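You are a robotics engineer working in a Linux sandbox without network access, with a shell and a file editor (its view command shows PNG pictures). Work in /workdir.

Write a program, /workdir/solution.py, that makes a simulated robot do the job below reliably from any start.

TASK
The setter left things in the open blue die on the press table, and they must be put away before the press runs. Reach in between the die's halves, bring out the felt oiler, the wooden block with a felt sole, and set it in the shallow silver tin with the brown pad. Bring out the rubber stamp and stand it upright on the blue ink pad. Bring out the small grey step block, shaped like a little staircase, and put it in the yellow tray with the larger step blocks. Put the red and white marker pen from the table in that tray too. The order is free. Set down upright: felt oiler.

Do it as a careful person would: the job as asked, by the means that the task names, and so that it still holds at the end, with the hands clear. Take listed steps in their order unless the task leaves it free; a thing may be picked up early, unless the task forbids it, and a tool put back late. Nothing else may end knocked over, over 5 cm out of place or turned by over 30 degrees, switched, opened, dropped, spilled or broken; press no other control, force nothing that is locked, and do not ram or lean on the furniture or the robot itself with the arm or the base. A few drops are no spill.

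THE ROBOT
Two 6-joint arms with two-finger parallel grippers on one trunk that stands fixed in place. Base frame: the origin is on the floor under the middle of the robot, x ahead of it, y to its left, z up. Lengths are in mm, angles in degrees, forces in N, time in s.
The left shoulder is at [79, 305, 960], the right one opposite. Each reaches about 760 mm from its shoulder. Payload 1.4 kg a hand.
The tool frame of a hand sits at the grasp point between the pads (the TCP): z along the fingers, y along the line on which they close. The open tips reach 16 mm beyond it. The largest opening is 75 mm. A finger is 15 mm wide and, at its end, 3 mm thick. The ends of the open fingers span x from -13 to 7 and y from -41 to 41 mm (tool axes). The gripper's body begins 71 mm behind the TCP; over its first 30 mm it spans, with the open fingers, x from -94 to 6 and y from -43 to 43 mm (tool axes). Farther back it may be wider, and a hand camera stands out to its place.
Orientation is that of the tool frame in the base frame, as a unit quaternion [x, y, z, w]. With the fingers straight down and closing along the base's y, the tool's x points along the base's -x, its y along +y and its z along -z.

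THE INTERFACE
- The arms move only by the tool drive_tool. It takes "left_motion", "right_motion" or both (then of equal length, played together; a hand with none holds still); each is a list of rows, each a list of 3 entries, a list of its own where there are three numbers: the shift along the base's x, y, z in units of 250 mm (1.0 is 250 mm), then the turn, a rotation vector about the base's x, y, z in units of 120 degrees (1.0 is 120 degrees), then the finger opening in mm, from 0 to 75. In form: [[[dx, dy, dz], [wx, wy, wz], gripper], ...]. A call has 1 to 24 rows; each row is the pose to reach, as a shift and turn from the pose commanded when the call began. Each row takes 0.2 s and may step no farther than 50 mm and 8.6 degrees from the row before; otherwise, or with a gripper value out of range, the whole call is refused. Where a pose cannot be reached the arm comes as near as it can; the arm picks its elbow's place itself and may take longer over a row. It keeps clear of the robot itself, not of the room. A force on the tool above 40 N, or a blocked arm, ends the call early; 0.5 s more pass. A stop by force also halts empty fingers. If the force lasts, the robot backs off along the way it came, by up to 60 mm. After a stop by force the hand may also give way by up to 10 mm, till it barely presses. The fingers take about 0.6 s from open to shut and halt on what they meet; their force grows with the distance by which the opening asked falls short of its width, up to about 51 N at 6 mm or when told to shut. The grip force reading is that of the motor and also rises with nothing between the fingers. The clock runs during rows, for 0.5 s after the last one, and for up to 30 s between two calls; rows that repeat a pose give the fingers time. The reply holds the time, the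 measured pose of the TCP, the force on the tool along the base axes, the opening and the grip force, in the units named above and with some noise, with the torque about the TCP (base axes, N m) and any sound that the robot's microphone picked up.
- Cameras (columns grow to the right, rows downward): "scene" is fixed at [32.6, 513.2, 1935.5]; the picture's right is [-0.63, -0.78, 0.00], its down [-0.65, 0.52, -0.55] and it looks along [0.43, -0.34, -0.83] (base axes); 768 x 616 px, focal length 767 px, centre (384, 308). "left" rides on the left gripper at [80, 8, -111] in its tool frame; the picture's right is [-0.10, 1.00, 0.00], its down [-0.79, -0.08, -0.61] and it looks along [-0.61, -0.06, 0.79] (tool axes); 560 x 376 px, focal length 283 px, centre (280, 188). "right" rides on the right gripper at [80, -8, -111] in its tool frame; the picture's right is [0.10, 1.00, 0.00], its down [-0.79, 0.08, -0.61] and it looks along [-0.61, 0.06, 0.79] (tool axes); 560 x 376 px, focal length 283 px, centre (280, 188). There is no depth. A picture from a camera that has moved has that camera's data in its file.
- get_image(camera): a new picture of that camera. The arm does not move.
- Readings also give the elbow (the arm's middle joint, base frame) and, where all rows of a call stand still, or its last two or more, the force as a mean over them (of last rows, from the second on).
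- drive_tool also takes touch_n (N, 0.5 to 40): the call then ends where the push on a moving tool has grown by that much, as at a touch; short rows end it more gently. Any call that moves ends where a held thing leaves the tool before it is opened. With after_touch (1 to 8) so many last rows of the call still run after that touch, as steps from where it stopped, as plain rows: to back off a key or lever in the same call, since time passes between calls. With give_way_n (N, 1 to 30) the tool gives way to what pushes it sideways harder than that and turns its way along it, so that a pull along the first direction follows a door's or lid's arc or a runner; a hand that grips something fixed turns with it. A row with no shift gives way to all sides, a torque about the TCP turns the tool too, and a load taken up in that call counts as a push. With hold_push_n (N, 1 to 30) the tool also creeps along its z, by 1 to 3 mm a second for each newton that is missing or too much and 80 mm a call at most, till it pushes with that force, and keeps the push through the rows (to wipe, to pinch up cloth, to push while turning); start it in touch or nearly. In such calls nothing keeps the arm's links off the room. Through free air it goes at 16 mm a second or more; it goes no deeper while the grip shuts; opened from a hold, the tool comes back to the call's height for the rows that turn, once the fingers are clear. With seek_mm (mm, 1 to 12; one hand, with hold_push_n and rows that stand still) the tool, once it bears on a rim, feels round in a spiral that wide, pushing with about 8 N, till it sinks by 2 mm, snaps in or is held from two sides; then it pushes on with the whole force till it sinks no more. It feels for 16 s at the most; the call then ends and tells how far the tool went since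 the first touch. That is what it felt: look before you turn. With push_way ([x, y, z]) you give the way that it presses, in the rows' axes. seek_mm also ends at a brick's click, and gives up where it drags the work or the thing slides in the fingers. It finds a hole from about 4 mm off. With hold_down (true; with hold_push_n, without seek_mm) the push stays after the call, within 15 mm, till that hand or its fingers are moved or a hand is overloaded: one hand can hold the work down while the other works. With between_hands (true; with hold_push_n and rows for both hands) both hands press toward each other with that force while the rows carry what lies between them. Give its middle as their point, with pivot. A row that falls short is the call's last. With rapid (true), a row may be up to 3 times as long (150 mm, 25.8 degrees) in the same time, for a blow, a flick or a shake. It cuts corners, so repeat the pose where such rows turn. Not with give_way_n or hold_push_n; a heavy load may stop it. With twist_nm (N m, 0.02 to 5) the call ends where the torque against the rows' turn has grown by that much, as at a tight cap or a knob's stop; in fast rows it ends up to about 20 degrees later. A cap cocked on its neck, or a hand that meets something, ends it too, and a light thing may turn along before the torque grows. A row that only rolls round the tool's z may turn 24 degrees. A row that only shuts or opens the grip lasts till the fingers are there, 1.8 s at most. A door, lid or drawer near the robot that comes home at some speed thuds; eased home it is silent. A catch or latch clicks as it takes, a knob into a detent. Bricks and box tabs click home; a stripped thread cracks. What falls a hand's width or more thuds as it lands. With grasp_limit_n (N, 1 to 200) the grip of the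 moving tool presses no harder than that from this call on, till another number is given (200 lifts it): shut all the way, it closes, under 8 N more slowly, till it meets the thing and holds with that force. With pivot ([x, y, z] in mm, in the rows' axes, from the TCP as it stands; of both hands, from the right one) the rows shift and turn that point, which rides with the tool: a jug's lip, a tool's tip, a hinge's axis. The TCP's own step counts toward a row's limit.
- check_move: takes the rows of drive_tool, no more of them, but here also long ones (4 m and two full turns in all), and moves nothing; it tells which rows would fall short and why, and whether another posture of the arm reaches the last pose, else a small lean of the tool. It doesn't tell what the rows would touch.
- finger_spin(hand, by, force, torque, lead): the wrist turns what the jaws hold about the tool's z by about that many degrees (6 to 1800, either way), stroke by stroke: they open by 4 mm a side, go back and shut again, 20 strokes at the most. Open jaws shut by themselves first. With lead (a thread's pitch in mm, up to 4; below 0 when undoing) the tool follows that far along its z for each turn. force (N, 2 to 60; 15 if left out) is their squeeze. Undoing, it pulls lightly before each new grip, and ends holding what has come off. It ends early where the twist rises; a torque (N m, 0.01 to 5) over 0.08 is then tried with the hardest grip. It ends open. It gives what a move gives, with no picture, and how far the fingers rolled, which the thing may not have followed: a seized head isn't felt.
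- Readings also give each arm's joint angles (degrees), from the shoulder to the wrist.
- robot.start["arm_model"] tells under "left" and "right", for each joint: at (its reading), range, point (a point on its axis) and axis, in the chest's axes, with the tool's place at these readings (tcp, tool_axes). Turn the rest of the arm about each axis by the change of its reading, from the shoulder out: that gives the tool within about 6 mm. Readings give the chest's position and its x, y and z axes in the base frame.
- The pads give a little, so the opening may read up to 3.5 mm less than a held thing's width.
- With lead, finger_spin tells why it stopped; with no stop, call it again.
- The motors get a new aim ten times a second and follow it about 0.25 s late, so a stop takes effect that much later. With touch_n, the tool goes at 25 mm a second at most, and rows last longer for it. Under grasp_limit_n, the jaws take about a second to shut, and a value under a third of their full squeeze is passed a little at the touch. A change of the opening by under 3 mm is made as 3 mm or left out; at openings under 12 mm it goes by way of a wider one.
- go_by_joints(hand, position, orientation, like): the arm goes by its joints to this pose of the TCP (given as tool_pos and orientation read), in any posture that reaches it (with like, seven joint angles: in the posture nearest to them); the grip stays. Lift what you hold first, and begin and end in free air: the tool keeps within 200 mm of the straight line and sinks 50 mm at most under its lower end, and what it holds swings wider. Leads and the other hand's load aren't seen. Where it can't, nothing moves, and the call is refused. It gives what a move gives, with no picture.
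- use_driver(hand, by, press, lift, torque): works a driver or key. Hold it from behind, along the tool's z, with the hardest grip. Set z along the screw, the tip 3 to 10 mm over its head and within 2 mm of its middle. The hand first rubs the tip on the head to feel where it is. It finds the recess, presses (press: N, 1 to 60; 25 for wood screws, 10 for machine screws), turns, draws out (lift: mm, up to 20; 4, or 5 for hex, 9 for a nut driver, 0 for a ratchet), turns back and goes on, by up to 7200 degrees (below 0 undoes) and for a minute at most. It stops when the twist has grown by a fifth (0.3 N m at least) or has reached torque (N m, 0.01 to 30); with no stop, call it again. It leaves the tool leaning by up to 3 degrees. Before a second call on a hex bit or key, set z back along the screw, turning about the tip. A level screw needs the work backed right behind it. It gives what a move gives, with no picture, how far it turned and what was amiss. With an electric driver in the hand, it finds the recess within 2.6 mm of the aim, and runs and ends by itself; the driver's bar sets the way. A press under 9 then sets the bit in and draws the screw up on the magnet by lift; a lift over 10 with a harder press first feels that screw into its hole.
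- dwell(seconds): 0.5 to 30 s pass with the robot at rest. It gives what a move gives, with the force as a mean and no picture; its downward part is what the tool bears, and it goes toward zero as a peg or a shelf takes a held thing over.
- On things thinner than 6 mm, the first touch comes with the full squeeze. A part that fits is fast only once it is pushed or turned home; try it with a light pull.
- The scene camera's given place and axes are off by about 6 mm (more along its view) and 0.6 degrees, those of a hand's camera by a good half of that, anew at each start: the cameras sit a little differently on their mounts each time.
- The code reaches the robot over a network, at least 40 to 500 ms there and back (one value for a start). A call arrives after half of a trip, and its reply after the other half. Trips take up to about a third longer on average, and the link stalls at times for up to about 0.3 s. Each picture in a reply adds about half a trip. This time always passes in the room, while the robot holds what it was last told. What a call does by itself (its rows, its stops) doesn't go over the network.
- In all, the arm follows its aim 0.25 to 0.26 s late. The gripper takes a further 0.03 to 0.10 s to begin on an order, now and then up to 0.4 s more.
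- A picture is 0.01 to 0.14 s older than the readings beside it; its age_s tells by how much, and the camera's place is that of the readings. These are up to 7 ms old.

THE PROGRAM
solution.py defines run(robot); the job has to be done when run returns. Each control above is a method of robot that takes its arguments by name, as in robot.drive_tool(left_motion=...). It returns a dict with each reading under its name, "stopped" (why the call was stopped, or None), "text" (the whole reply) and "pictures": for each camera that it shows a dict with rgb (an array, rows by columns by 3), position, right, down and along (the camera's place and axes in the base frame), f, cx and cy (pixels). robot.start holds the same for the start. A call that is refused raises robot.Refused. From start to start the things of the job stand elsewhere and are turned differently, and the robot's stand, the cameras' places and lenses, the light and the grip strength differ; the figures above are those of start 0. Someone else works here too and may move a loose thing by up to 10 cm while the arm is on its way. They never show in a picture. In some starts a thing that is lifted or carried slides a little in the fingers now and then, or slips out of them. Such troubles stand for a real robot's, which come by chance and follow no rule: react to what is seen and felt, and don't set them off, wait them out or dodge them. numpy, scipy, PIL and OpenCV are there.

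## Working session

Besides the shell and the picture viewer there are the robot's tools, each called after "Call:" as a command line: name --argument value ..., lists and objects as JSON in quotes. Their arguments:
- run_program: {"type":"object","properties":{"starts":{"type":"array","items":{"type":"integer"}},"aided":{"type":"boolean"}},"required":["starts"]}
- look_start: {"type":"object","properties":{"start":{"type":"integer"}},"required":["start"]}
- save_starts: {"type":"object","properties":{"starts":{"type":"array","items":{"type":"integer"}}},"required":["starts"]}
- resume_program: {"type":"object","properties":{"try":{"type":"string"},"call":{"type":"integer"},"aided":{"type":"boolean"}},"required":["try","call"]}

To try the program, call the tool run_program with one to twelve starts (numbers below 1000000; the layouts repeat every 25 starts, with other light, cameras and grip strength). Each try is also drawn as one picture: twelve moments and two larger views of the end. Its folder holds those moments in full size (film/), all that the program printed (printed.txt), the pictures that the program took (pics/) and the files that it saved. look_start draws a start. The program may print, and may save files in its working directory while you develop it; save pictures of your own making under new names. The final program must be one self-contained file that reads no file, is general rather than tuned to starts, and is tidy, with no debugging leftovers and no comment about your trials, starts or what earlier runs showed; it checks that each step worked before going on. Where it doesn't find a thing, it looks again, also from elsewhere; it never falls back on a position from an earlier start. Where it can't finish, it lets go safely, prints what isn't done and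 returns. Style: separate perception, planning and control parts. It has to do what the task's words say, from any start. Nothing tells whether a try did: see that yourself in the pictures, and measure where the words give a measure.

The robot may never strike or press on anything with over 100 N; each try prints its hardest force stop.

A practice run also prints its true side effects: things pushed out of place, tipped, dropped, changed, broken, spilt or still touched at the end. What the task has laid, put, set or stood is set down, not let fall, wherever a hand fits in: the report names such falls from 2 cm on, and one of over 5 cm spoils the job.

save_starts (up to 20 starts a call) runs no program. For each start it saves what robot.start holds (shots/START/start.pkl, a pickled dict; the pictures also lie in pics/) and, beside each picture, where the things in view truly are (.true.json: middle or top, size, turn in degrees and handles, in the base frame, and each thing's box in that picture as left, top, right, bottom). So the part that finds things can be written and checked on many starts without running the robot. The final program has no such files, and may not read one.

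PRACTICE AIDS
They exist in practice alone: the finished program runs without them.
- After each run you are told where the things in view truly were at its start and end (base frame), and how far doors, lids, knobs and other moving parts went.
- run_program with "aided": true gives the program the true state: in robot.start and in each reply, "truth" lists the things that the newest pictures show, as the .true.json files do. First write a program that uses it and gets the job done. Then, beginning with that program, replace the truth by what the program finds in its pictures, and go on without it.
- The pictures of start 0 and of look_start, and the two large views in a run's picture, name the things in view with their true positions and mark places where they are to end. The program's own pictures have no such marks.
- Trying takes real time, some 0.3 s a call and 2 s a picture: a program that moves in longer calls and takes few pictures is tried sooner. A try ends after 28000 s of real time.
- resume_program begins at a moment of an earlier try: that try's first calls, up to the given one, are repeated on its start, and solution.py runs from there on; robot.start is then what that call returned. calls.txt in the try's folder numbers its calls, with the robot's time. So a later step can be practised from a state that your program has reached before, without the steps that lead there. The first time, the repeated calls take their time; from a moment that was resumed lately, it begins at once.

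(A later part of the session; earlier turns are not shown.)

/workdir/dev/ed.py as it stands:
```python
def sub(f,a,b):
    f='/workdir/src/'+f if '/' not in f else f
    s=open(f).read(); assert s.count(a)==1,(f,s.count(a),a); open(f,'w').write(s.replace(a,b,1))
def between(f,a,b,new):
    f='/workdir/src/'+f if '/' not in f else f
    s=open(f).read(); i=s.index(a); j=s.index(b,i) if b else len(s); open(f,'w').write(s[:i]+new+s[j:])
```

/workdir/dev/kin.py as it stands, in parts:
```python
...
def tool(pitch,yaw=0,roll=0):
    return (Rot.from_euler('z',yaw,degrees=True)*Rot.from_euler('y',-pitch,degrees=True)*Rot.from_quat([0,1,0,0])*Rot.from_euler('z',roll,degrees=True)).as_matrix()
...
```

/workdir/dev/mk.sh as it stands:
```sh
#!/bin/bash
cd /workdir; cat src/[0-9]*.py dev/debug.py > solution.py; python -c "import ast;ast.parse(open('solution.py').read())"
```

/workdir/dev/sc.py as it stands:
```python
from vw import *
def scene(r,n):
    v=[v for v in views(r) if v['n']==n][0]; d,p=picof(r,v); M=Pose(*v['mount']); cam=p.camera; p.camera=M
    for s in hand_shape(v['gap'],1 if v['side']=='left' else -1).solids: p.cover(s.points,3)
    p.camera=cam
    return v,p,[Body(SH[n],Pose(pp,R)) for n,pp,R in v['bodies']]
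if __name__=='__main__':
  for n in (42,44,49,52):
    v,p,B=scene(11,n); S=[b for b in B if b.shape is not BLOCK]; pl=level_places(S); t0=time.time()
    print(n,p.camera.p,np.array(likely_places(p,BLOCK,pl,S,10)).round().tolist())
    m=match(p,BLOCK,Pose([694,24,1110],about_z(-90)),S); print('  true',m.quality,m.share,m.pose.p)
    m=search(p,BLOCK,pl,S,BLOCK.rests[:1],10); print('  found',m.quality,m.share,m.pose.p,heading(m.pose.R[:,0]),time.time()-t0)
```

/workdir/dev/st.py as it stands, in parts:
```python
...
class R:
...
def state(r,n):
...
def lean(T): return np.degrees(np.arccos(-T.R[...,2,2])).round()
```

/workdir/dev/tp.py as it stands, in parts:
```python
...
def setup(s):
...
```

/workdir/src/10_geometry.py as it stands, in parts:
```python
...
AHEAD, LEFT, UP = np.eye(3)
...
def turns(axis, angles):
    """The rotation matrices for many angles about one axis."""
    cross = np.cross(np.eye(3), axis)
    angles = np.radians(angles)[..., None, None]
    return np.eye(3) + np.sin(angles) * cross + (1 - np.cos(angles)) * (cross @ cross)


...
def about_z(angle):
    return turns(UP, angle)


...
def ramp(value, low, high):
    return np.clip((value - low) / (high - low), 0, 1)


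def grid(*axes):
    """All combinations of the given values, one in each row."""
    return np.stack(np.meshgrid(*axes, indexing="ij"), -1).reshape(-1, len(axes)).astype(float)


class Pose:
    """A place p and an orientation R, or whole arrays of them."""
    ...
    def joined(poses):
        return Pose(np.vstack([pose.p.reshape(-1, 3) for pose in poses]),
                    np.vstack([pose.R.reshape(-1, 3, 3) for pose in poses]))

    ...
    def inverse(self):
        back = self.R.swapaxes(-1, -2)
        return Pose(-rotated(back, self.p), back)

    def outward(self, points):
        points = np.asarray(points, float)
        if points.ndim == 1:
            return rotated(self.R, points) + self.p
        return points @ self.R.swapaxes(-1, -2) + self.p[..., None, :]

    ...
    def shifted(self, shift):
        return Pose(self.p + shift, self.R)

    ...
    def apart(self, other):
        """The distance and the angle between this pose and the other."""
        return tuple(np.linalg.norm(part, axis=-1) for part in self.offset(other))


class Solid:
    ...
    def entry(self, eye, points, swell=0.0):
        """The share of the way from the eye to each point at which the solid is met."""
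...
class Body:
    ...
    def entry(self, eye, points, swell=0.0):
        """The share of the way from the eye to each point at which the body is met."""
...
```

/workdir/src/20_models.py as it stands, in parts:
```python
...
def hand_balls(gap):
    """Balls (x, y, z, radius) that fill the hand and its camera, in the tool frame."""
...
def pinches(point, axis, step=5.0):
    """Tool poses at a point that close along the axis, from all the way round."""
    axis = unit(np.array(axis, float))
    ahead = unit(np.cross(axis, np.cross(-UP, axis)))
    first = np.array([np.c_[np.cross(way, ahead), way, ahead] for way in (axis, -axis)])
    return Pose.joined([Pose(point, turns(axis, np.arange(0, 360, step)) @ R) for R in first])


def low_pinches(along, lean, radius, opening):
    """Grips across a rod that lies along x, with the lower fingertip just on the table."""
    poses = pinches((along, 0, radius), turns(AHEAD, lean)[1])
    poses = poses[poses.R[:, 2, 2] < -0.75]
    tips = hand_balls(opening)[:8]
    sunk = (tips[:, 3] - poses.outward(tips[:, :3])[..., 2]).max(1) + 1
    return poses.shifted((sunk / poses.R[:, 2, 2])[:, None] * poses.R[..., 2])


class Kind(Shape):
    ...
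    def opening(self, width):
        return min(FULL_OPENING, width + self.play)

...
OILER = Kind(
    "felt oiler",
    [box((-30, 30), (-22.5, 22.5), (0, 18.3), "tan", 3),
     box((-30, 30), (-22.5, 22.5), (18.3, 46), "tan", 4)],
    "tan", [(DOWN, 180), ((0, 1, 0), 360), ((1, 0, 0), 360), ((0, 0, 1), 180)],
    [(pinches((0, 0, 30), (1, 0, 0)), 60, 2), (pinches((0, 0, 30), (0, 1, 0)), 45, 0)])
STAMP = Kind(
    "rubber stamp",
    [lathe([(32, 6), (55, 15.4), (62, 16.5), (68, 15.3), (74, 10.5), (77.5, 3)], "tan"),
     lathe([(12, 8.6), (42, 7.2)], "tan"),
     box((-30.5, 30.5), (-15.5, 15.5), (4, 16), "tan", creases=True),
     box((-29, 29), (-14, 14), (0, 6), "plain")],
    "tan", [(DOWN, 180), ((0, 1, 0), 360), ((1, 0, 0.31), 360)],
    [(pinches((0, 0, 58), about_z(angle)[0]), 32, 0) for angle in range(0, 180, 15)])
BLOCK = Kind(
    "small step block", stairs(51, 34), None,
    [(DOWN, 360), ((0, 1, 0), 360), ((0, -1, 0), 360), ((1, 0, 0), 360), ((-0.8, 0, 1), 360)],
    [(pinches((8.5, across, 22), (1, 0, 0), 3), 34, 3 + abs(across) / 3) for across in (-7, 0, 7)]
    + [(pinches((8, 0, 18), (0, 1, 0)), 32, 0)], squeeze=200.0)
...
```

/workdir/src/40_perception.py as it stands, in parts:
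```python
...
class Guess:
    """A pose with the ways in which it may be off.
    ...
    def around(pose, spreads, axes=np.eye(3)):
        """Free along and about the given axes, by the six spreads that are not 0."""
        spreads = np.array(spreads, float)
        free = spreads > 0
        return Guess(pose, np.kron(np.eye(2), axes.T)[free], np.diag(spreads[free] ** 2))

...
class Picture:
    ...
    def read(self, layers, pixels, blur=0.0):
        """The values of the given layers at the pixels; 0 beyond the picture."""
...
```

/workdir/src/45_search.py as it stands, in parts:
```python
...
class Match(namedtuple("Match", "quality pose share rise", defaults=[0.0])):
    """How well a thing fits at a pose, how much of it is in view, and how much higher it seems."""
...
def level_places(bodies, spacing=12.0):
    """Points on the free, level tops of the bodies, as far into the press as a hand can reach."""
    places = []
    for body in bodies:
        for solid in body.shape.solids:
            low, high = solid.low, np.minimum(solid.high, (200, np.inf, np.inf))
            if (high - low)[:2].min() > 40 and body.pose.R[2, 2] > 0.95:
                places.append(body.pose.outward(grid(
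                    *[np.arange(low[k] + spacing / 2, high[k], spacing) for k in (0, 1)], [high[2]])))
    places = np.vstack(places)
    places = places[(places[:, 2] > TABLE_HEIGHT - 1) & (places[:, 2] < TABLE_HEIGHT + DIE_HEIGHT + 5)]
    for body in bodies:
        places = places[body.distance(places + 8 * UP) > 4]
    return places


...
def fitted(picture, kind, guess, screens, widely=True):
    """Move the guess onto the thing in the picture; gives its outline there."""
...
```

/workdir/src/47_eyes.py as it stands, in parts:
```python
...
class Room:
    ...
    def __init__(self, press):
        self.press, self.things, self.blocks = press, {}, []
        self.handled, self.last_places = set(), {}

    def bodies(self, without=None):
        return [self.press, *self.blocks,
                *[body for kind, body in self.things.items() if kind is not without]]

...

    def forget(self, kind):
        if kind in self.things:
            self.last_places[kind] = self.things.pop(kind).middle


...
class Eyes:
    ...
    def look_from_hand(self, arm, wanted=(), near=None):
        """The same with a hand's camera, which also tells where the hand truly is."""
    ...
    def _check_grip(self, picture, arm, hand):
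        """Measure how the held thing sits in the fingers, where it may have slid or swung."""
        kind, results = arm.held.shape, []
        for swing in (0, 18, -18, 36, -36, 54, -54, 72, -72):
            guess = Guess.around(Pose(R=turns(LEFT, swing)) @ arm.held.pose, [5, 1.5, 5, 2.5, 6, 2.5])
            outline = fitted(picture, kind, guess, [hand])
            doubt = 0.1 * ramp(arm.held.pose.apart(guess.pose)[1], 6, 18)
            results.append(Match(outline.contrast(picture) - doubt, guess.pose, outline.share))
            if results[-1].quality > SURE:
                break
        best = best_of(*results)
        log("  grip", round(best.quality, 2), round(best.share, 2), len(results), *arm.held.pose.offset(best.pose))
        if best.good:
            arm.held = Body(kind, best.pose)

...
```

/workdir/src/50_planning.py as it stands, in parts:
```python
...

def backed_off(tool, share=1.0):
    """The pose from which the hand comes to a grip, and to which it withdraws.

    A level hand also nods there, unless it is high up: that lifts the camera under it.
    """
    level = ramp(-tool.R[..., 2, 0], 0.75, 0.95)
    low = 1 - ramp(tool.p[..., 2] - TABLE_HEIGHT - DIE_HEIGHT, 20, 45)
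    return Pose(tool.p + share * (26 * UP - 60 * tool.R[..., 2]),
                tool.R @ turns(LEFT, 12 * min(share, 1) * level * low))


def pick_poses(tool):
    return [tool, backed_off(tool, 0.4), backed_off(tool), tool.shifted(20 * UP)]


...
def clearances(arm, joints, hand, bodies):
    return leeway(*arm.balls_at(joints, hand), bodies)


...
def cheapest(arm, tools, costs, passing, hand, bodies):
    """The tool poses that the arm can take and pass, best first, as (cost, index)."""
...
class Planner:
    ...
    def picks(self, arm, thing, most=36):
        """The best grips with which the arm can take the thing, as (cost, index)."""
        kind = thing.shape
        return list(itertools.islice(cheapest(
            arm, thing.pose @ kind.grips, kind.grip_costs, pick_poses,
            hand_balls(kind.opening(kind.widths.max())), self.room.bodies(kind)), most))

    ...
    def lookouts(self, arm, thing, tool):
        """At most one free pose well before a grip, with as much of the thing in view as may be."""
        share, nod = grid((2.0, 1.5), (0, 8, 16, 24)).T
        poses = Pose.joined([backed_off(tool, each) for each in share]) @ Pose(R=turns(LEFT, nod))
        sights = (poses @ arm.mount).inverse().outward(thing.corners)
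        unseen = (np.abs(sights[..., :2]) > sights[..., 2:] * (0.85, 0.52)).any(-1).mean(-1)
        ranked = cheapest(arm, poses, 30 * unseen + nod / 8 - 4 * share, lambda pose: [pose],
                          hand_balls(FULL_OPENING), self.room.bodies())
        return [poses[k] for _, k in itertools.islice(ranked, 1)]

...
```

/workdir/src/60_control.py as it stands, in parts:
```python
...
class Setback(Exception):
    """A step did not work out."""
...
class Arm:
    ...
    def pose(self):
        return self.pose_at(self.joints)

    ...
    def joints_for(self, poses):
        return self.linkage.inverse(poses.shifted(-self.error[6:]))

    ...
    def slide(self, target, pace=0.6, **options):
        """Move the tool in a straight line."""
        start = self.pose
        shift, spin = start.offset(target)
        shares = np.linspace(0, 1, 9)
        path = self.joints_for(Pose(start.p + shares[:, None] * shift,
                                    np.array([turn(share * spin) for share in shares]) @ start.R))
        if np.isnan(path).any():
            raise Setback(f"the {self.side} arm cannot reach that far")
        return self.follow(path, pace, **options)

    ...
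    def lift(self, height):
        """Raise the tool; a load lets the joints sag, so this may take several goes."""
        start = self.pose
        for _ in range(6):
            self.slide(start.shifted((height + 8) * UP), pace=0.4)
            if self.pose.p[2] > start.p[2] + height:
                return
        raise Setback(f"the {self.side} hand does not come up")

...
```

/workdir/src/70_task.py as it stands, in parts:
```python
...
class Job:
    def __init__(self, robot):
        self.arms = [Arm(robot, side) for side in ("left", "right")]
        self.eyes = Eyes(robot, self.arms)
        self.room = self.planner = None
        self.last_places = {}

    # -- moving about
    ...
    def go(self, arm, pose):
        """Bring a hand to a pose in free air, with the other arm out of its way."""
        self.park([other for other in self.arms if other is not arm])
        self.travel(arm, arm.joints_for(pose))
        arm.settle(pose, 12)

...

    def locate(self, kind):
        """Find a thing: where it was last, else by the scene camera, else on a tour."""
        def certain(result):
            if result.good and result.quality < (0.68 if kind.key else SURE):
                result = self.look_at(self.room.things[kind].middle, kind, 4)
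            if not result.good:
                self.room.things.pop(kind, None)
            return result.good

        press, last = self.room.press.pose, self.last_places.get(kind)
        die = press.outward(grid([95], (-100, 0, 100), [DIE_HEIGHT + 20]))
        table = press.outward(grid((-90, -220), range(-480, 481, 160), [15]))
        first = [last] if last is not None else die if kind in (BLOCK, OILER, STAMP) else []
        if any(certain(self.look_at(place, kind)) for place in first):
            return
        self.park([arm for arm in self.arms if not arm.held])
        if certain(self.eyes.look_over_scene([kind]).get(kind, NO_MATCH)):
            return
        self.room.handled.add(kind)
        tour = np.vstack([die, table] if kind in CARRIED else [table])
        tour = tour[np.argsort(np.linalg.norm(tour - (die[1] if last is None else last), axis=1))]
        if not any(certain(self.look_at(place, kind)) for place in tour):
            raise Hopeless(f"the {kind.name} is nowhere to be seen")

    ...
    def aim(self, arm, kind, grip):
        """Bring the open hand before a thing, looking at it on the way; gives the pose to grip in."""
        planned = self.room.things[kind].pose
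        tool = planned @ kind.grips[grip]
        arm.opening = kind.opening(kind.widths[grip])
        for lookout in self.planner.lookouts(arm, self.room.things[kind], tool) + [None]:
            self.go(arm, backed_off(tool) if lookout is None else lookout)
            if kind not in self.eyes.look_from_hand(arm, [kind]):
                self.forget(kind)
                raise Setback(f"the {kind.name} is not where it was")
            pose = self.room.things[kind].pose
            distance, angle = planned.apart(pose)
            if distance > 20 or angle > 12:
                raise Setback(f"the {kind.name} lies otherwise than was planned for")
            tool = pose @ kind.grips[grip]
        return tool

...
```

View /workdir/dev/a.png

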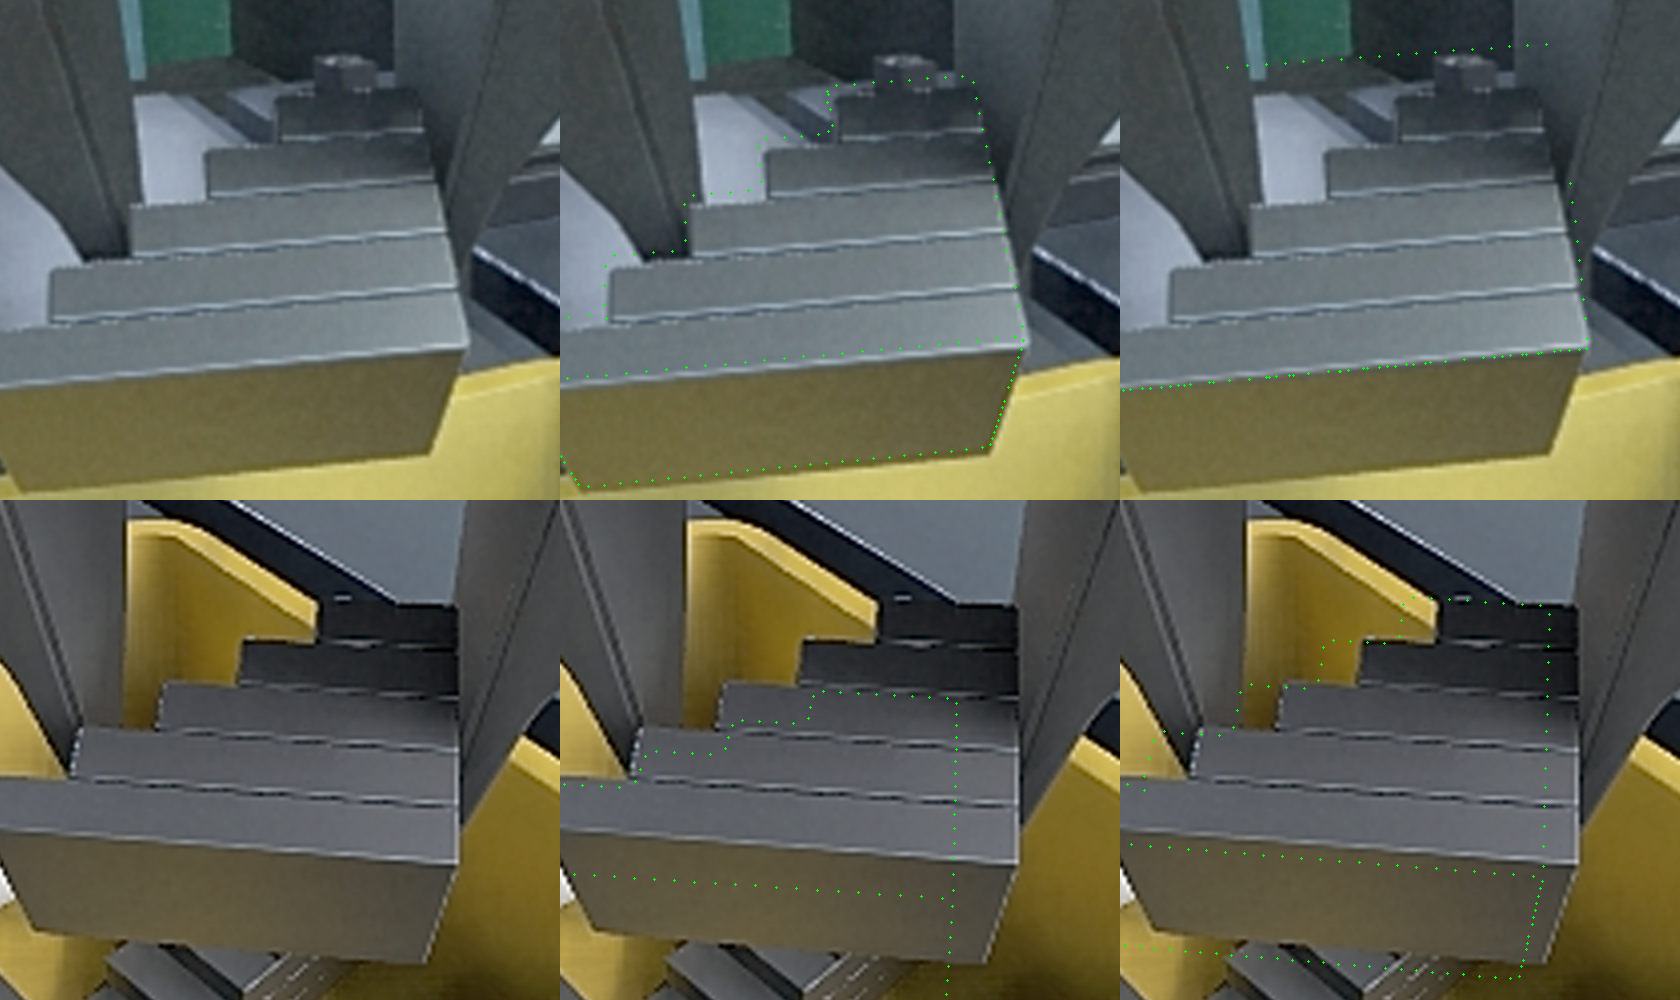

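```bash
cd /workdir/dev; export OMP_NUM_THREADS=1 OPENBLAS_NUM_THREADS=1; python - <<'EOF'
from ed import *
between('47_eyes.py','        for swing in (0, 18,','            results.append(Match(outline.contrast','''        for tries, swing in enumerate((0, 0, 18, -18, 36, -36, 54, -54, 72, -72)):
            guess = Guess.around(Pose(R=turns(LEFT, swing)) @ arm.held.pose, [5, 2.5, 5, 2.5, 6, 2.5])
            outline = fitted(picture, kind, guess, [hand], widely=tries > 0)
            doubt = 0.12 * ramp(arm.held.pose.apart(guess.pose)[1], 6, 18)
''')
sub('20_models.py','''def low_pinches(''','''def side_pinches(point, axis):
    """Finely graded, shallow grips from the side, for a thing at the end of the arm's reach."""
    poses = pinches(point, axis, 2.5)
    return poses[np.abs(poses.R[:, 2, 2]) < 0.2] @ Pose((0, 0, -5))


def low_pinches(''')
sub('20_models.py','''    [(pinches((0, 0, 30), (1, 0, 0)), 60, 2), (pinches((0, 0, 30), (0, 1, 0)), 45, 0)])''',
'''    [grip for axis, width, cost in ((AHEAD, 60, 2), (LEFT, 45, 0)) for grip in (
        (pinches((0, 0, 30), axis), width, cost), (side_pinches((0, 0, 33), axis), width, cost + 2))])''')
sub('20_models.py','''    [(pinches((0, 0, 58), about_z(angle)[0]), 32, 0) for angle in range(0, 180, 15)])''',
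'''    [(pinches((0, 0, 58), about_z(angle)[0]), 32, 0) for angle in range(0, 180, 15)]
    + [(side_pinches((0, 0, 61), about_z(angle)[0]), 32, 2) for angle in range(0, 180, 5)])''')
sub('20_models.py','pinches((8.5, across, 22), (1, 0, 0), 3)','pinches((8.5, across, 24), (1, 0, 0), 3)')
sub('50_planning.py','''def pick_poses(tool):
    return [tool, backed_off(tool, 0.4), backed_off(tool), tool.shifted(20 * UP)]
''','''def raised(tool, height):
    """The pose to which a thing is lifted; a level hand tips up, which needs no more reach."""
    return Pose(tool.p + height * UP, tool.R @ turns(LEFT, -levelness(tool) * height / 5))


def pick_poses(tool):
    return [tool, backed_off(tool, 0.4), backed_off(tool), raised(tool, 20)]
''')
sub('50_planning.py','''def backed_off(tool, share=1.0):''','''def levelness(tool):
    """1 for a hand that points level with its camera under it, 0 for one far from that."""
    return ramp(-tool.R[..., 2, 0], 0.75, 0.95)


def backed_off(tool, share=1.0):''')
sub('50_planning.py','''    level = ramp(-tool.R[..., 2, 0], 0.75, 0.95)
''','')
sub('50_planning.py','12 * min(share, 1) * level * low','12 * min(share, 1) * levelness(tool) * low')
sub('50_planning.py','''        kind = thing.shape
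        return list(itertools.islice(cheapest(
            arm, thing.pose @ kind.grips, kind.grip_costs, pick_poses,''','''        kind = thing.shape
        tools = thing.pose @ kind.grips
        return list(itertools.islice(cheapest(
            arm, tools, kind.grip_costs + 10 * ramp(tools.R[:, 2, 2], 0, 0.2), pick_poses,''')
between('50_planning.py','        share, nod = grid((2.0, 1.5)','        ranked = cheapest(','''        share, nod, sink = grid((2.0, 1.5), (0, 8, 16, 24), (0, 20, 40)).T
        poses = Pose.joined([backed_off(tool, each) for each in share]) @ Pose(R=turns(LEFT, nod))
        poses = poses.shifted(-(sink * levelness(tool))[:, None] * UP)
        cameras = poses @ arm.mount
        sights = cameras.inverse().outward(thing.corners)
        unseen = (np.abs(sights[..., :2]) > sights[..., 2:] * (0.85, 0.56)).any(-1)
        unseen = np.mean(unseen | [self.room.press.entry(eye, thing.corners + 3 * UP) < 1 for eye in cameras.p], -1)
''')
sub('50_planning.py','30 * unseen + nod / 8 - 4 * share,','30 * unseen + nod / 8 + sink / 20 - 4 * share,')
sub('60_control.py','''        if np.isnan(path).any():
            raise Setback(f"the {self.side} arm cannot reach that far")
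''','''        path = path[np.logical_and.accumulate(np.isfinite(path).all(1))]
        if len(path) < 2:
            raise Setback(f"the {self.side} arm cannot reach that far")
''')
sub('60_control.py','self.slide(start.shifted((height + 8) * UP), pace=0.4)','self.slide(raised(start, height + 8), pace=0.4)')
T='70_task.py'
sub(T,'''        self.last_places = {}
''','')
between(T,'    def forget(self, kind):','    def locate(','')
s=open('/workdir/src/'+T).read().replace('self.forget(','self.room.forget(').replace('self.last_places','self.room.last_places'); open('/workdir/src/'+T,'w').write(s)
between(T,'        for lookout in self.planner.lookouts','            pose = self.room.things[kind].pose','''        seen = False
        for lookout in self.planner.lookouts(arm, self.room.things[kind], tool) + [None]:
            self.go(arm, backed_off(tool) if lookout is None else lookout)
            seen |= kind in self.eyes.look_from_hand(arm, [kind])
            if kind not in self.room.things or (lookout is None and not seen):
                self.room.forget(kind)
                raise Setback(f"the {kind.name} is not where it was")
''')
EOF
cat > /tmp/z.py <<'EOF'
from st import *
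for r,n,kind in (('13:0',130,STAMP),('13:7',102,OILER),('13:7',69,BLOCK),('13:0',134,STAMP),('13:7',165,STAMP),('13:0',49,BLOCK),('13:0',49,OILER)):
    room,arms,pl=state(r,n); th=room.things[kind]
    for a in arms:
        pk=pl.picks(a,th,500)
        if not pk: continue
        print(r,n,kind.name,a.side,'picks',len(pk))
        tools=th.pose@kind.grips; hand=hand_balls(kind.opening(kind.widths.max()))
        for c,k in pk[:3]:
            P=pick_poses(tools[k]); JJ=np.array([a.joints_for(p) for p in P]); cl=clearances(a,JJ,hand,room.bodies(kind))
            lo=pl.lookouts(a,th,tools[k])
            print('   ',round(c,1),kind.grips.p[k],lean(tools[k]),JJ[0],JJ[:,2],cl.min(1),[(l.p-tools[k].p,lean(l)) for l in lo])
EOF
python - < /tmp/z.py; cat tp.py
```

```text
13:0 130 rubber stamp left picks 29
    6.7 [ 0.   5.  61.2] 88.0 [ 2.1 40.3 48.5  3.7 90.5  0. ] [48.5 57.4 67.2 49.2] [ 7.8 16.4 16.4 11.1] [(array([-119.8,    3.5,   17.2]), 72.0)]
    6.7 [ 0.   5.  61.4] 85.0 [ 2.1 42.6 42.  10.4 90.5  0. ] [42.  51.7 61.6 43.2] [11.3 16.4 11.9 16.4] [(array([-119.5,    3.4,   22.5]), 69.0)]
    6.9 [-0.4  5.  61.2] 88.0 [ 3.8 40.7 47.9  4.  97.1  0.3] [47.9 56.8 66.6 48.6] [ 7.2 16.4 16.4 11.1] [(array([-119.7,   -7. ,   17.2]), 72.0)]
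13:7 102 felt oiler right picks 1
    18.8 [ 0.   5.  33.2] 88.0 [ 20.5  51.5  34.8   6.3 108.4   0.8] [34.8 42.4 48.3 36.3] [ 5.6 14.7 14.7 -0.5] [(array([-119.8,   -4.4,   37.2]), 74.0)]
13:7 69 small step block right picks 4
    18.2 [ 8.5 -7.  24. ] 84.0 [-4.  39.8 55.7  0.5 84.6 -0.6] [55.7 55.1 50.1 56.9] [ 4.8  7.3 12.   5.2] [(array([-119.3,   -3. ,   44.5]), 73.0)]
    19.5 [ 8.5 -7.  24. ] 81.0 [-3.9 41.9 49.4  7.8 84.7 -0.8] [49.4 47.1 38.  51.1] [4.6 6.4 2.7 5.9] [(array([-118.5,   -3. ,   50.8]), 70.0)]
    21.9 [ 8.5 -7.  24. ] 87.0 [-4.  38.3 60.9 -6.3 84.6 -0.3] [60.9 61.5 58.9 61.7] [ 5.   8.5 19.1  0.6] [(array([-119.8,   -3. ,   38.3]), 76.0)]
13:0 134 rubber stamp left picks 31
    6.5 [ 0.   5.  61.2] 88.0 [ 2.3 40.1 48.7  3.7 91.   0. ] [48.7 57.5 67.2 49.4] [ 8.3 15.8 15.8 11.1] [(array([-119.9,    2.6,   17.2]), 72.0)]
    6.5 [ 0.   5.  61.4] 85.0 [ 2.2 42.4 42.2 10.4 91.   0.1] [42.2 51.8 61.7 43.4] [11.8 15.8 12.3 15.8] [(array([-119.5,    2.6,   22.5]), 69.0)]
    6.8 [-0.4  5.  61.2] 88.0 [ 3.9 40.6 48.   4.  97.6  0.3] [48.  56.9 66.6 48.7] [ 7.5 15.8 15.8 11.1] [(array([-119.6,   -7.8,   17.2]), 72.0)]
13:7 165 rubber stamp right picks 34
    5.5 [ 0.  0. 58.] 85.0 [ 9.2 43.7 41.3 10.1 95.6  0.5] [41.3 51.3 61.5 42.6] [ 9.5 17.3 10.3 13.1] [(array([-119.3,   -7.4,   22.5]), 69.0)]
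    5.6 [-1.3  4.8 61.2] 88.0 [ 9.3 39.8 49.6  3.1 95.7  0.2] [49.6 58.2 67.8 50.2] [11.1 17.3 17.3 11.1] [(array([-119.7,   -7.5,   17.2]), 72.0)]
    5.7 [-1.3  4.8 61.4] 85.0 [ 9.3 42.  43.3  9.7 95.7  0.5] [43.3 52.6 62.3 44.5] [14.5 17.3 15.3 16.6] [(array([-119.3,   -7.4,   22.5]), 69.0)]
13:0 49 small step block left picks 3
    16.6 [ 8.5 -7.  24. ] 84.0 [ 15.9  46.7  43.6   5.9 105.4   1.7] [43.6 43.8 38.7 45.3] [ 6.1  9.1 12.3  6.9] [(array([-119.3,    0.9,   44.5]), 74.0)]
    18.1 [ 8.5 -7.  24. ] 87.0 [ 16.   44.5  50.4  -1.8 105.5   0.8] [50.4 51.9 50.  51.4] [ 6.4 11.7 20.3  3.8] [(array([-119.8,    1. ,   38.3]), 77.0)]
    20.6 [ 8.5  0.  24. ] 84.0 [ 15.7  49.8  38.    8.4 105.2   1.6] [38.  38.4 32.5 40.1] [ 6.5  7.8 12.3  1.3] [(array([-119.3,    0.9,   44.5]), 74.0)]
13:0 49 felt oiler left picks 6
    10.7 [ 0.   5.  33.7] 83.0 [-8.4 44.2 44.4  9.  81.4 -1.1] [44.4 48.5 51.4 46.1] [14.7 20.3  8.   9.4] [(array([-119. ,    0.6,   27.7]), 77.0)]
    11.0 [ 0.   5.  33.4] 85.0 [-8.5 42.1 50.5  2.5 81.3 -0.8] [50.5 54.8 58.4 51.7] [11.5 20.3 16.5  5.8] [(array([-119.5,    0.6,   22.5]), 79.0)]
    13.5 [ 0.   5.  33.2] 88.0 [-8.5 40.6 55.4 -3.5 81.2 -0.4] [55.4 60.  64.2 56.2] [ 8.  20.3 20.3  2. ] [(array([-119.9,    0.6,   37.2]), 74.0)]
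from ts import *
class R:
    def __init__(s,d): s.start=d
def setup(s):
    d=load(s); arms=[Arm(R(d),h) for h in('left','right')]; T=truth(s)
    st=[t for t in T if t['name']=='rubber stamp'][0]['centre']
    room=Room(Body(PRESS,Pose([st[0]-90,st[1],900])))
    for t in T:
        if 'centre' not in t: continue
        if t['name'] in KINDS: room.things[KINDS[t['name']]]=Body(KINDS[t['name']],tpose(t))
        if t['name']=='large step block': room.blocks.append(Body(LARGE_BLOCK,tpose(t)))
    for k,dy,dx in((OILER,100,-3),(BLOCK,-110,0)): room.things[k]=Body(k,Pose([st[0]+dx,st[1]+dy,1110],about_z(-90)))
    for a in arms: a.mount=Pose([80,8*a.mirror,-111],np.array([[-.098*a.mirror,-.787,-.609],[.995,-.078*a.mirror,-.06*a.mirror],[0,-.612,.791]]))
    return room,arms,Planner(room,arms)
def lean(T): return round(np.degrees(np.arccos(-T.R[2,2])))
if __name__=='__main__':
  for s in eval(sys.argv[1]):
    room,arms,pl=setup(s); print('start',s,room.press.pose.p,len(room.blocks))
    for k in CARRIED:
        if k not in room.things or HOMES[k] not in room.things: print('  ',k.name,'unknown'); continue
        for step in range(3):
            t0=time.time(); g=pl.goals(k,HOMES[k]); th=room.things[k]
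            for stops in range(2):
                m=pl.first_move(th,g,stops)
                if m: break
            if not m: print('  ',k.name,'NONE',len(g.poses),[len(pl.picks(a,th)) for a in arms],f'{time.time()-t0:.0f}s'); break
            a,b=th.pose@k.grips[m.grip],m.place@k.grips[m.grip]
            print('  ',k.name.split()[-1],stops,m.arm.side,f'{m.cost:.0f}','lean',lean(a),lean(b),'to',m.place.p.round(),m.arm.joints_for(a).round()[2:],m.arm.joints_for(b).round()[2:],f'{time.time()-t0:.0f}s',flush=True)
            room.things[k]=Body(k,m.place)
            if not stops: break
```

```bash
cd /workdir/dev; export OMP_NUM_THREADS=1 OPENBLAS_NUM_THREADS=1; cat > /tmp/z.py <<'EOF'
from tp import *
rng=np.random.default_rng(0); done=set()
for s in range(25):
    try: room,arms,pl=setup(s)
    except Exception as e: print(s,'x'); continue
    key=tuple(room.press.pose.p.round()); 
    if key in done: print(s,key,'again'); continue
    done.add(key); out=''
    for k in (BLOCK,OILER,STAMP):
        res=[]
        for t in range(8):
            for a in arms: a.error=rng.normal(size=9)*np.array([1.5,1.5,1.5,2.5,2,2,4,4,2])*(t>0)
            pk=[c for a in arms for c,_ in pl.picks(a,room.things[k],1)]
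            res.append('%.0f'%min(pk) if pk else '-')
        out+=f' | {k.name.split()[-1]} '+' '.join(res); room.things.pop(k)
    print(s,key,out,flush=True)
EOF
timeout 550 python - < /tmp/z.py
```

```text
0 (650.0, 280.0, 900.0)  | block 16 15 15 15 16 16 15 16 | oiler 9 9 9 9 9 9 10 9 | stamp 6 5 6 6 6 6 7 6
1 (650.0, 280.0, 900.0) again
2 (600.0, 130.0, 900.0)  | block 20 22 21 19 21 21 21 19 | oiler 9 9 9 9 9 9 9 9 | stamp 5 5 5 5 6 5 5 5
3 (600.0, 130.0, 900.0) again
4 (650.0, -220.0, 900.0)  | block 14 14 14 14 14 14 14 14 | oiler 12 13 17 15 11 14 11 11 | stamp 6 6 7 7 8 7 6 7
5 (650.0, 280.0, 900.0) again
6 x
7 (650.0, -220.0, 900.0) again
8 (650.0, -220.0, 900.0) again
9 (650.0, -220.0, 900.0) again
10 (650.0, -220.0, 900.0) again
11 (600.0, -70.0, 900.0)  | block 14 14 14 14 14 14 14 14 | oiler 11 10 11 11 11 12 11 10 | stamp 6 6 6 6 6 6 6 6
12 (600.0, 130.0, 900.0) again
13 (650.0, -220.0, 900.0) again
14 (600.0, 130.0, 900.0) again
15 (600.0, 30.0, 900.0)  | block 14 15 15 14 14 15 15 14 | oiler 9 9 9 9 9 10 9 9 | stamp 8 10 9 8 8 8 7 8
16 (600.0, 130.0, 900.0) again
17 (600.0, 180.0, 900.0)  | block 15 15 17 16 16 16 15 16 | oiler 9 9 9 9 9 9 9 9 | stamp 5 5 5 5 5 5 5 5
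18 (600.0, 80.0, 900.0)  | block 17 17 17 17 16 17 16 18 | oiler 9 9 9 9 9 9 9 9 | stamp 6 6 6 6 6 6 6 6
19 (600.0, 130.0, 900.0) again
20 (650.0, 280.0, 900.0) again
21 (600.0, -70.0, 900.0) again
22 (600.0, -70.0, 900.0) again
23 (650.0, 280.0, 900.0) again
24 (600.0, 130.0, 900.0) again
```

```bash
cd /workdir/dev; export OMP_NUM_THREADS=1 OPENBLAS_NUM_THREADS=1; python - <<'EOF'
from ed import *
between('50_planning.py','def raised(','def pick_poses','''def raised(tool, height):
    """The pose to which a thing is lifted; a level hand tips up and back, which needs no more reach."""
    tip = levelness(tool) * height
    return Pose(tool.p + height * UP - 0.3 * tip[..., None] * tool.R[..., 2], tool.R @ turns(LEFT, -tip / 7))


''')
EOF
cat > /tmp/z.py <<'EOF'
from st import *
for r,n,kind in (('13:0',130,STAMP),('13:7',102,OILER),('13:7',104,OILER),('13:7',69,BLOCK)):
    room,arms,pl=state(r,n); th=room.things[kind]
    for a in arms:
        pk=pl.picks(a,th,500)
        if not pk: continue
        print(r,n,kind.name,a.side,'picks',len(pk),room.press.pose.p,th.pose.p)
        tools=th.pose@kind.grips; hand=hand_balls(kind.opening(kind.widths.max()))
        for c,k in pk[:3]:
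            P=pick_poses(tools[k]); JJ=np.array([a.joints_for(p) for p in P]); cl=clearances(a,JJ,hand,room.bodies(kind))
            print('   ',round(c,1),kind.grips.p[k],lean(tools[k]),JJ[0],JJ[:,2],cl.min(1),cl.argmin(1))
EOF
python - < /tmp/z.py; bash mk.sh
```

```text
13:0 130 rubber stamp left picks 33 [655.2 281.7 900. ] [ 747.8  280.6 1110. ]
    6.7 [ 0.   5.  61.2] 88.0 [ 2.1 40.3 48.5  3.7 90.5  0. ] [48.5 57.4 67.2 50.3] [ 7.8 16.4 16.4 13.7] [78  0  0 77]
    6.7 [ 0.   5.  61.4] 85.0 [ 2.1 42.6 42.  10.4 90.5  0. ] [42.  51.7 61.6 44.2] [11.3 16.4 11.9 16.4] [78  0 13  0]
    6.9 [-0.4  5.  61.2] 88.0 [ 3.8 40.7 47.9  4.  97.1  0.3] [47.9 56.8 66.6 49.7] [ 7.2 16.4 16.4 13.7] [77  0  0 77]
13:7 102 felt oiler right picks 2 [ 656.4 -218.6  900. ] [ 750. -114. 1110.]
    14.1 [ 0.   5.  33.2] 88.0 [ 20.5  51.5  34.8   6.3 108.4   0.8] [34.8 42.4 48.3 38.3] [ 5.6 14.7 14.7  7.3] [77  0  0 77]
    15.6 [ 0.  5. 33.] 90.0 [ 20.6  49.   42.   -0.9 108.5  -0. ] [42.  48.9 55.1 44.6] [ 1.9 14.7 14.7  3.3] [77  0  0 77]
13:7 104 felt oiler right picks 7 [ 656.4 -218.6  900. ] [ 742.6 -116.5 1110. ]
    9.6 [ 0.   5.  33.2] 88.0 [ 20.2  47.3  42.7   2.6 107.    0.8] [42.7 48.6 53.6 45.3] [12.8 15.6 15.6 14.5] [77  0  0 77]
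    10.3 [ 0.  5. 33.] 90.0 [ 20.3  45.5  48.3  -3.8 107.1  -0. ] [48.3 54.2 59.6 50.5] [ 9.1 15.6 15.6 10.6] [77  0  0 77]
    10.6 [ 0.   5.  33.4] 85.0 [ 20.2  50.   35.2  10.  106.9   1.5] [35.2 41.5 46.1 38.6] [15.2 15.6 15.6 15.6] [16  0  0  0]
13:7 69 small step block right picks 7 [ 656.4 -218.6  900. ] [ 754.5 -330.5 1108.3]
    15.9 [ 8.5 -7.  24. ] 84.0 [-4.  39.8 55.7  0.5 84.6 -0.6] [55.7 55.1 50.1 57.7] [ 4.8  7.3 12.   6. ] [18 56 13 56]
    17.4 [ 8.5 -7.  24. ] 87.0 [-4.  38.3 60.9 -6.3 84.6 -0.3] [60.9 61.5 58.9 62.7] [ 5.   8.5 19.1  6.8] [18 56  0 56]
    17.5 [ 8.5  0.  24. ] 84.0 [-3.9 42.1 51.8  2.1 84.7 -0.6] [51.8 51.3 46.1 54.1] [ 3.7  6.  12.   5.5] [77 56 13 56]
```

```bash
cd /workdir/dev; python - <<'EOF'
from ed import *
sub('45_search.py','(high - low)[:2].min() > 40','(high - low)[:2].min() > 55')
EOF
bash mk.sh
```

```text
(no output)
```

Call:
run_program --starts '[2,11,15,18]' --aided true

```text
start 2: the program ran to its end; ended at 20 s after 10 calls; force stops 0; side effects: none; picture: runs/014_start2/film.png
truly, at the start (base frame, mm): felt oiler middle [687.0, 230.0, 1133.0], turned -90.0 degrees; oil tin top [381.0, 268.0, 904.0], turned -173.0 degrees; rubber stamp middle [690.0, 130.0, 1149.0], turned -90.0 degrees; ink pad top [382.0, 136.0, 914.0], turned -180.0 degrees; small step block middle [690.0, 20.0, 1127.0], turned -90.0 degrees; parts tray middle [400.0, -100.0, 937.0], turned -90.0 degrees; marker pen middle [536.0, 87.0, 909.0], turned 128.0 degrees; oil pad tin middle [381.0, 268.0, 908.0], turned -173.0 degrees; ink pad middle [382.0, 100.0, 908.0], turned -180.0 degrees; large step block middle [350.0, -138.0, 924.0], turned -91.0 degrees; clamp nut middle [612.0, 472.0, 946.0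], turned -90.0 degrees; front die strap middle [612.0, 490.0, 928.0], turned -90.0 degrees; large step block middle [430.0, -138.0, 924.0], turned -83.0 degrees; large step block middle [350.0, -63.0, 924.0], turned -95.0 degrees; large step block middle [430.0, -63.0, 924.0], turned -81.0 degrees; front heel block middle [612.0, 555.0, 909.0], turned -90.0 degrees
truly, at the end (base frame, mm): felt oiler middle [687.0, 230.0, 1133.0], turned -90.0 degrees; oil tin top [381.0, 268.0, 904.0], turned -173.0 degrees; rubber stamp middle [690.0, 130.0, 1149.0], turned -90.0 degrees; ink pad top [382.0, 136.0, 914.0], turned -180.0 degrees; small step block middle [690.0, 20.0, 1127.0], turned -90.0 degrees; parts tray middle [400.0, -100.0, 937.0], turned -90.0 degrees; marker pen middle [536.0, 87.0, 909.0], turned 128.0 degrees; oil pad tin middle [381.0, 268.0, 908.0], turned -173.0 degrees
Traceback (most recent call last):
  File "solution.py", line 2066, in run
    try: _run(_Spy(robot))
         ~~~~^^^^^^^^^^^^^
  File "solution.py", line 2006, in run
    job.prepare()
    ~~~~~~~~~~~^^
  File "solution.py", line 1754, in prepare
    self.eyes.look_over_scene([kind for kind in LOOSE if kind is not BLOCK])
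    ~~~~~~~~~~~~~~~~~~~~~~~~~^^^^^^^^^^^^^^^^^^^^^^^^^^^^^^^^^^^^^^^^^^^^^^^
  File "solution.py", line 1088, in look_over_scene
    seen = self._recognise(picture, wanted, faint=(BLOCK,))
  File "solution.py", line 1179, in _recognise
    result = self._search(picture, kind, screens, known.middle if known else near)
  File "solution.py", line 1198, in _search
    result = search(picture, kind, places, screens, kind.rests[:1], count)
  File "solution.py", line 1003, in search
    results = [match(picture, kind, pose, screens) for pose in itertools.islice(poses, 8)]
               ~~~~~^^^^^^^^^^^^^^^^^^^^^^^^^^^^^^
  File "solution.py", line 972, in match
    return results[results[1].worth > results[0].worth + 0.03]
           ~~~~~~~^^^^^^^^^^^^^^^^^^^^^^^^^^^^^^^^^^^^^^^^^^^^
TypeError: list indices must be integers or slices, not numpy.bool

cpu 5.556878404000001 real 31.514129877090454

start 11: the program ran to its end; ended at 20 s after 10 calls; force stops 0; side effects: none; picture: runs/014_start11/film.png
truly, at the start (base frame, mm): felt oiler middle [687.0, 30.0, 1133.0], turned -90.0 degrees; oil tin top [390.0, 100.0, 904.0], turned -90.0 degrees; rubber stamp middle [690.0, -70.0, 1149.0], turned -90.0 degrees; ink pad top [398.0, -78.0, 914.0], turned 79.0 degrees; small step block middle [690.0, -180.0, 1127.0], turned -90.0 degrees; parts tray middle [410.0, -263.0, 937.0], turned -77.0 degrees; marker pen middle [486.0, 100.0, 909.0], turned -83.0 degrees; large step block middle [370.0, -311.0, 924.0], turned -78.0 degrees; oil pad tin middle [390.0, 100.0, 908.0], turned -90.0 degrees; large step block middle [353.0, -238.0, 924.0], turned -82.0 degrees; large step block middle [448.0, -293.0, 924.0], turned -70.0 degrees; clamp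 nut middle [612.0, 272.0, 946.0], turned -90.0 degrees; large step block middle [431.0, -220.0, 924.0], turned -68.0 degrees; front die strap middle [612.0, 290.0, 928.0], turned -90.0 degrees; front heel block middle [612.0, 355.0, 909.0], turned -90.0 degrees; ink pad middle [362.0, -71.0, 908.0], turned 79.0 degrees
truly, at the end (base frame, mm): felt oiler middle [687.0, 30.0, 1133.0], turned -90.0 degrees; oil tin top [390.0, 100.0, 904.0], turned -90.0 degrees; rubber stamp middle [690.0, -70.0, 1149.0], turned -90.0 degrees; ink pad top [398.0, -78.0, 914.0], turned 79.0 degrees; small step block middle [690.0, -180.0, 1127.0], turned -90.0 degrees; parts tray middle [410.0, -263.0, 937.0], turned -77.0 degrees; marker pen middle [486.0, 100.0, 909.0], turned -83.0 degrees; large step block middle [370.0, -311.0, 924.0], turned -78.0 degrees; large step block middle [353.0, -238.0, 924.0], turned -82.0 degrees; large step block middle [448.0, -293.0, 924.0], turned -70.0 degrees
Traceback (most recent call last):
  File "solution.py", line 2066, in run
    try: _run(_Spy(robot))
         ~~~~^^^^^^^^^^^^^
  File "solution.py", line 2006, in run
    job.prepare()
    ~~~~~~~~~~~^^
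  File "solution.py", line 1754, in prepare
    self.eyes.look_over_scene([kind for kind in LOOSE if kind is not BLOCK])
    ~~~~~~~~~~~~~~~~~~~~~~~~~^^^^^^^^^^^^^^^^^^^^^^^^^^^^^^^^^^^^^^^^^^^^^^^
  File "solution.py", line 1088, in look_over_scene
    seen = self._recognise(picture, wanted, faint=(BLOCK,))
  File "solution.py", line 1179, in _recognise
    result = self._search(picture, kind, screens, known.middle if known else near)
  File "solution.py", line 1198, in _search
    result = search(picture, kind, places, screens, kind.rests[:1], count)
  File "solution.py", line 1003, in search
    results = [match(picture, kind, pose, screens) for pose in itertools.islice(poses, 8)]
               ~~~~~^^^^^^^^^^^^^^^^^^^^^^^^^^^^^^
  File "solution.py", line 972, in match
    return results[results[1].worth > results[0].worth + 0.03]
           ~~~~~~~^^^^^^^^^^^^^^^^^^^^^^^^^^^^^^^^^^^^^^^^^^^^
TypeError: list indices must be integers or slices, not numpy.bool

cpu 5.820716566 real 33.641289710998535

start 15: the program ran to its end; ended at 17 s after 8 calls; force stops 0; side effects: none; picture: runs/014_start15/film.png
truly, at the start (base frame, mm): felt oiler middle [687.0, 130.0, 1133.0], turned -90.0 degrees; oil tin top [406.0, 199.0, 904.0], turned 80.0 degrees; rubber stamp middle [690.0, 30.0, 1149.0], turned -90.0 degrees; ink pad top [408.0, 27.0, 914.0], turned 93.0 degrees; small step block middle [690.0, -80.0, 1127.0], turned -90.0 degrees; parts tray middle [400.0, -200.0, 937.0], turned -90.0 degrees; marker pen middle [508.0, -1.0, 909.0], turned 92.0 degrees; oil pad tin middle [406.0, 199.0, 908.0], turned 80.0 degrees; large step block middle [350.0, -238.0, 924.0], turned -91.0 degrees; ink pad middle [372.0, 25.0, 908.0], turned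 93.0 degrees; large step block middle [430.0, -238.0, 924.0], turned -83.0 degrees; clamp nut middle [612.0, 372.0, 946.0], turned -90.0 degrees; large step block middle [350.0, -163.0, 924.0], turned -95.0 degrees; front die strap middle [612.0, 390.0, 928.0], turned -90.0 degrees; front heel block middle [612.0, 455.0, 909.0], turned -90.0 degrees; large step block middle [430.0, -163.0, 924.0], turned -81.0 degrees
truly, at the end (base frame, mm): felt oiler middle [687.0, 130.0, 1133.0], turned -90.0 degrees; oil tin top [406.0, 199.0, 904.0], turned 80.0 degrees; rubber stamp middle [690.0, 30.0, 1149.0], turned -90.0 degrees; ink pad top [408.0, 27.0, 914.0], turned 93.0 degrees; small step block middle [690.0, -80.0, 1127.0], turned -90.0 degrees; parts tray middle [400.0, -200.0, 937.0], turned -90.0 degrees; marker pen middle [508.0, -1.0, 909.0], turned 92.0 degrees; large step block middle [350.0, -238.0, 924.0], turned -91.0 degrees
Traceback (most recent call last):
  File "solution.py", line 2066, in run
    try: _run(_Spy(robot))
         ~~~~^^^^^^^^^^^^^
  File "solution.py", line 2006, in run
    job.prepare()
    ~~~~~~~~~~~^^
  File "solution.py", line 1754, in prepare
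    self.eyes.look_over_scene([kind for kind in LOOSE if kind is not BLOCK])
    ~~~~~~~~~~~~~~~~~~~~~~~~~^^^^^^^^^^^^^^^^^^^^^^^^^^^^^^^^^^^^^^^^^^^^^^^
  File "solution.py", line 1088, in look_over_scene
    seen = self._recognise(picture, wanted, faint=(BLOCK,))
  File "solution.py", line 1179, in _recognise
    result = self._search(picture, kind, screens, known.middle if known else near)
  File "solution.py", line 1198, in _search
    result = search(picture, kind, places, screens, kind.rests[:1], count)
  File "solution.py", line 1003, in search
    results = [match(picture, kind, pose, screens) for pose in itertools.islice(poses, 8)]
               ~~~~~^^^^^^^^^^^^^^^^^^^^^^^^^^^^^^
  File "solution.py", line 972, in match
    return results[results[1].worth > results[0].worth + 0.03]
           ~~~~~~~^^^^^^^^^^^^^^^^^^^^^^^^^^^^^^^^^^^^^^^^^^^^
TypeError: list indices must be integers or slices, not numpy.bool

cpu 5.309220592 real 27.286212682724

start 18: the program ran to its end; ended at 20 s after 10 calls; force stops 0; side effects: none; picture: runs/014_start18/film.png
truly, at the start (base frame, mm): felt oiler middle [687.0, 180.0, 1133.0], turned -90.0 degrees; oil tin top [404.0, 218.0, 904.0], turned -94.0 degrees; rubber stamp middle [690.0, 80.0, 1149.0], turned -90.0 degrees; ink pad top [354.0, 80.0, 914.0], turned -90.0 degrees; small step block middle [690.0, -30.0, 1127.0], turned -90.0 degrees; parts tray middle [400.0, -150.0, 937.0], turned -90.0 degrees; marker pen middle [512.0, 107.0, 909.0], turned -113.0 degrees; oil pad tin middle [404.0, 218.0, 908.0], turned -94.0 degrees; ink pad middle [390.0, 80.0, 908.0], turned -90.0 degrees; large step block middle [350.0, -188.0, 924.0], turned -91.0 degrees; clamp nut middle [612.0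, 422.0, 946.0], turned -90.0 degrees; large step block middle [430.0, -188.0, 924.0], turned -83.0 degrees; front die strap middle [612.0, 440.0, 928.0], turned -90.0 degrees; large step block middle [350.0, -113.0, 924.0], turned -95.0 degrees; front heel block middle [612.0, 505.0, 909.0], turned -90.0 degrees; large step block middle [430.0, -113.0, 924.0], turned -81.0 degrees
truly, at the end (base frame, mm): felt oiler middle [687.0, 180.0, 1133.0], turned -90.0 degrees; oil tin top [404.0, 218.0, 904.0], turned -94.0 degrees; rubber stamp middle [690.0, 80.0, 1149.0], turned -90.0 degrees; ink pad top [354.0, 80.0, 914.0], turned -90.0 degrees; small step block middle [690.0, -30.0, 1127.0], turned -90.0 degrees; parts tray middle [400.0, -150.0, 937.0], turned -90.0 degrees; marker pen middle [512.0, 107.0, 909.0], turned -113.0 degrees; large step block middle [350.0, -188.0, 924.0], turned -91.0 degrees
Traceback (most recent call last):
  File "solution.py", line 2066, in run
    try: _run(_Spy(robot))
         ~~~~^^^^^^^^^^^^^
  File "solution.py", line 2006, in run
    job.prepare()
    ~~~~~~~~~~~^^
  File "solution.py", line 1754, in prepare
    self.eyes.look_over_scene([kind for kind in LOOSE if kind is not BLOCK])
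    ~~~~~~~~~~~~~~~~~~~~~~~~~^^^^^^^^^^^^^^^^^^^^^^^^^^^^^^^^^^^^^^^^^^^^^^^
  File "solution.py", line 1088, in look_over_scene
    seen = self._recognise(picture, wanted, faint=(BLOCK,))
  File "solution.py", line 1179, in _recognise
    result = self._search(picture, kind, screens, known.middle if known else near)
  File "solution.py", line 1198, in _search
    result = search(picture, kind, places, screens, kind.rests[:1], count)
  File "solution.py", line 1003, in search
    results = [match(picture, kind, pose, screens) for pose in itertools.islice(poses, 8)]
               ~~~~~^^^^^^^^^^^^^^^^^^^^^^^^^^^^^^
  File "solution.py", line 972, in match
    return results[results[1].worth > results[0].worth + 0.03]
           ~~~~~~~^^^^^^^^^^^^^^^^^^^^^^^^^^^^^^^^^^^^^^^^^^^^
TypeError: list indices must be integers or slices, not numpy.bool

cpu 5.335913713 real 31.455261945724487
```

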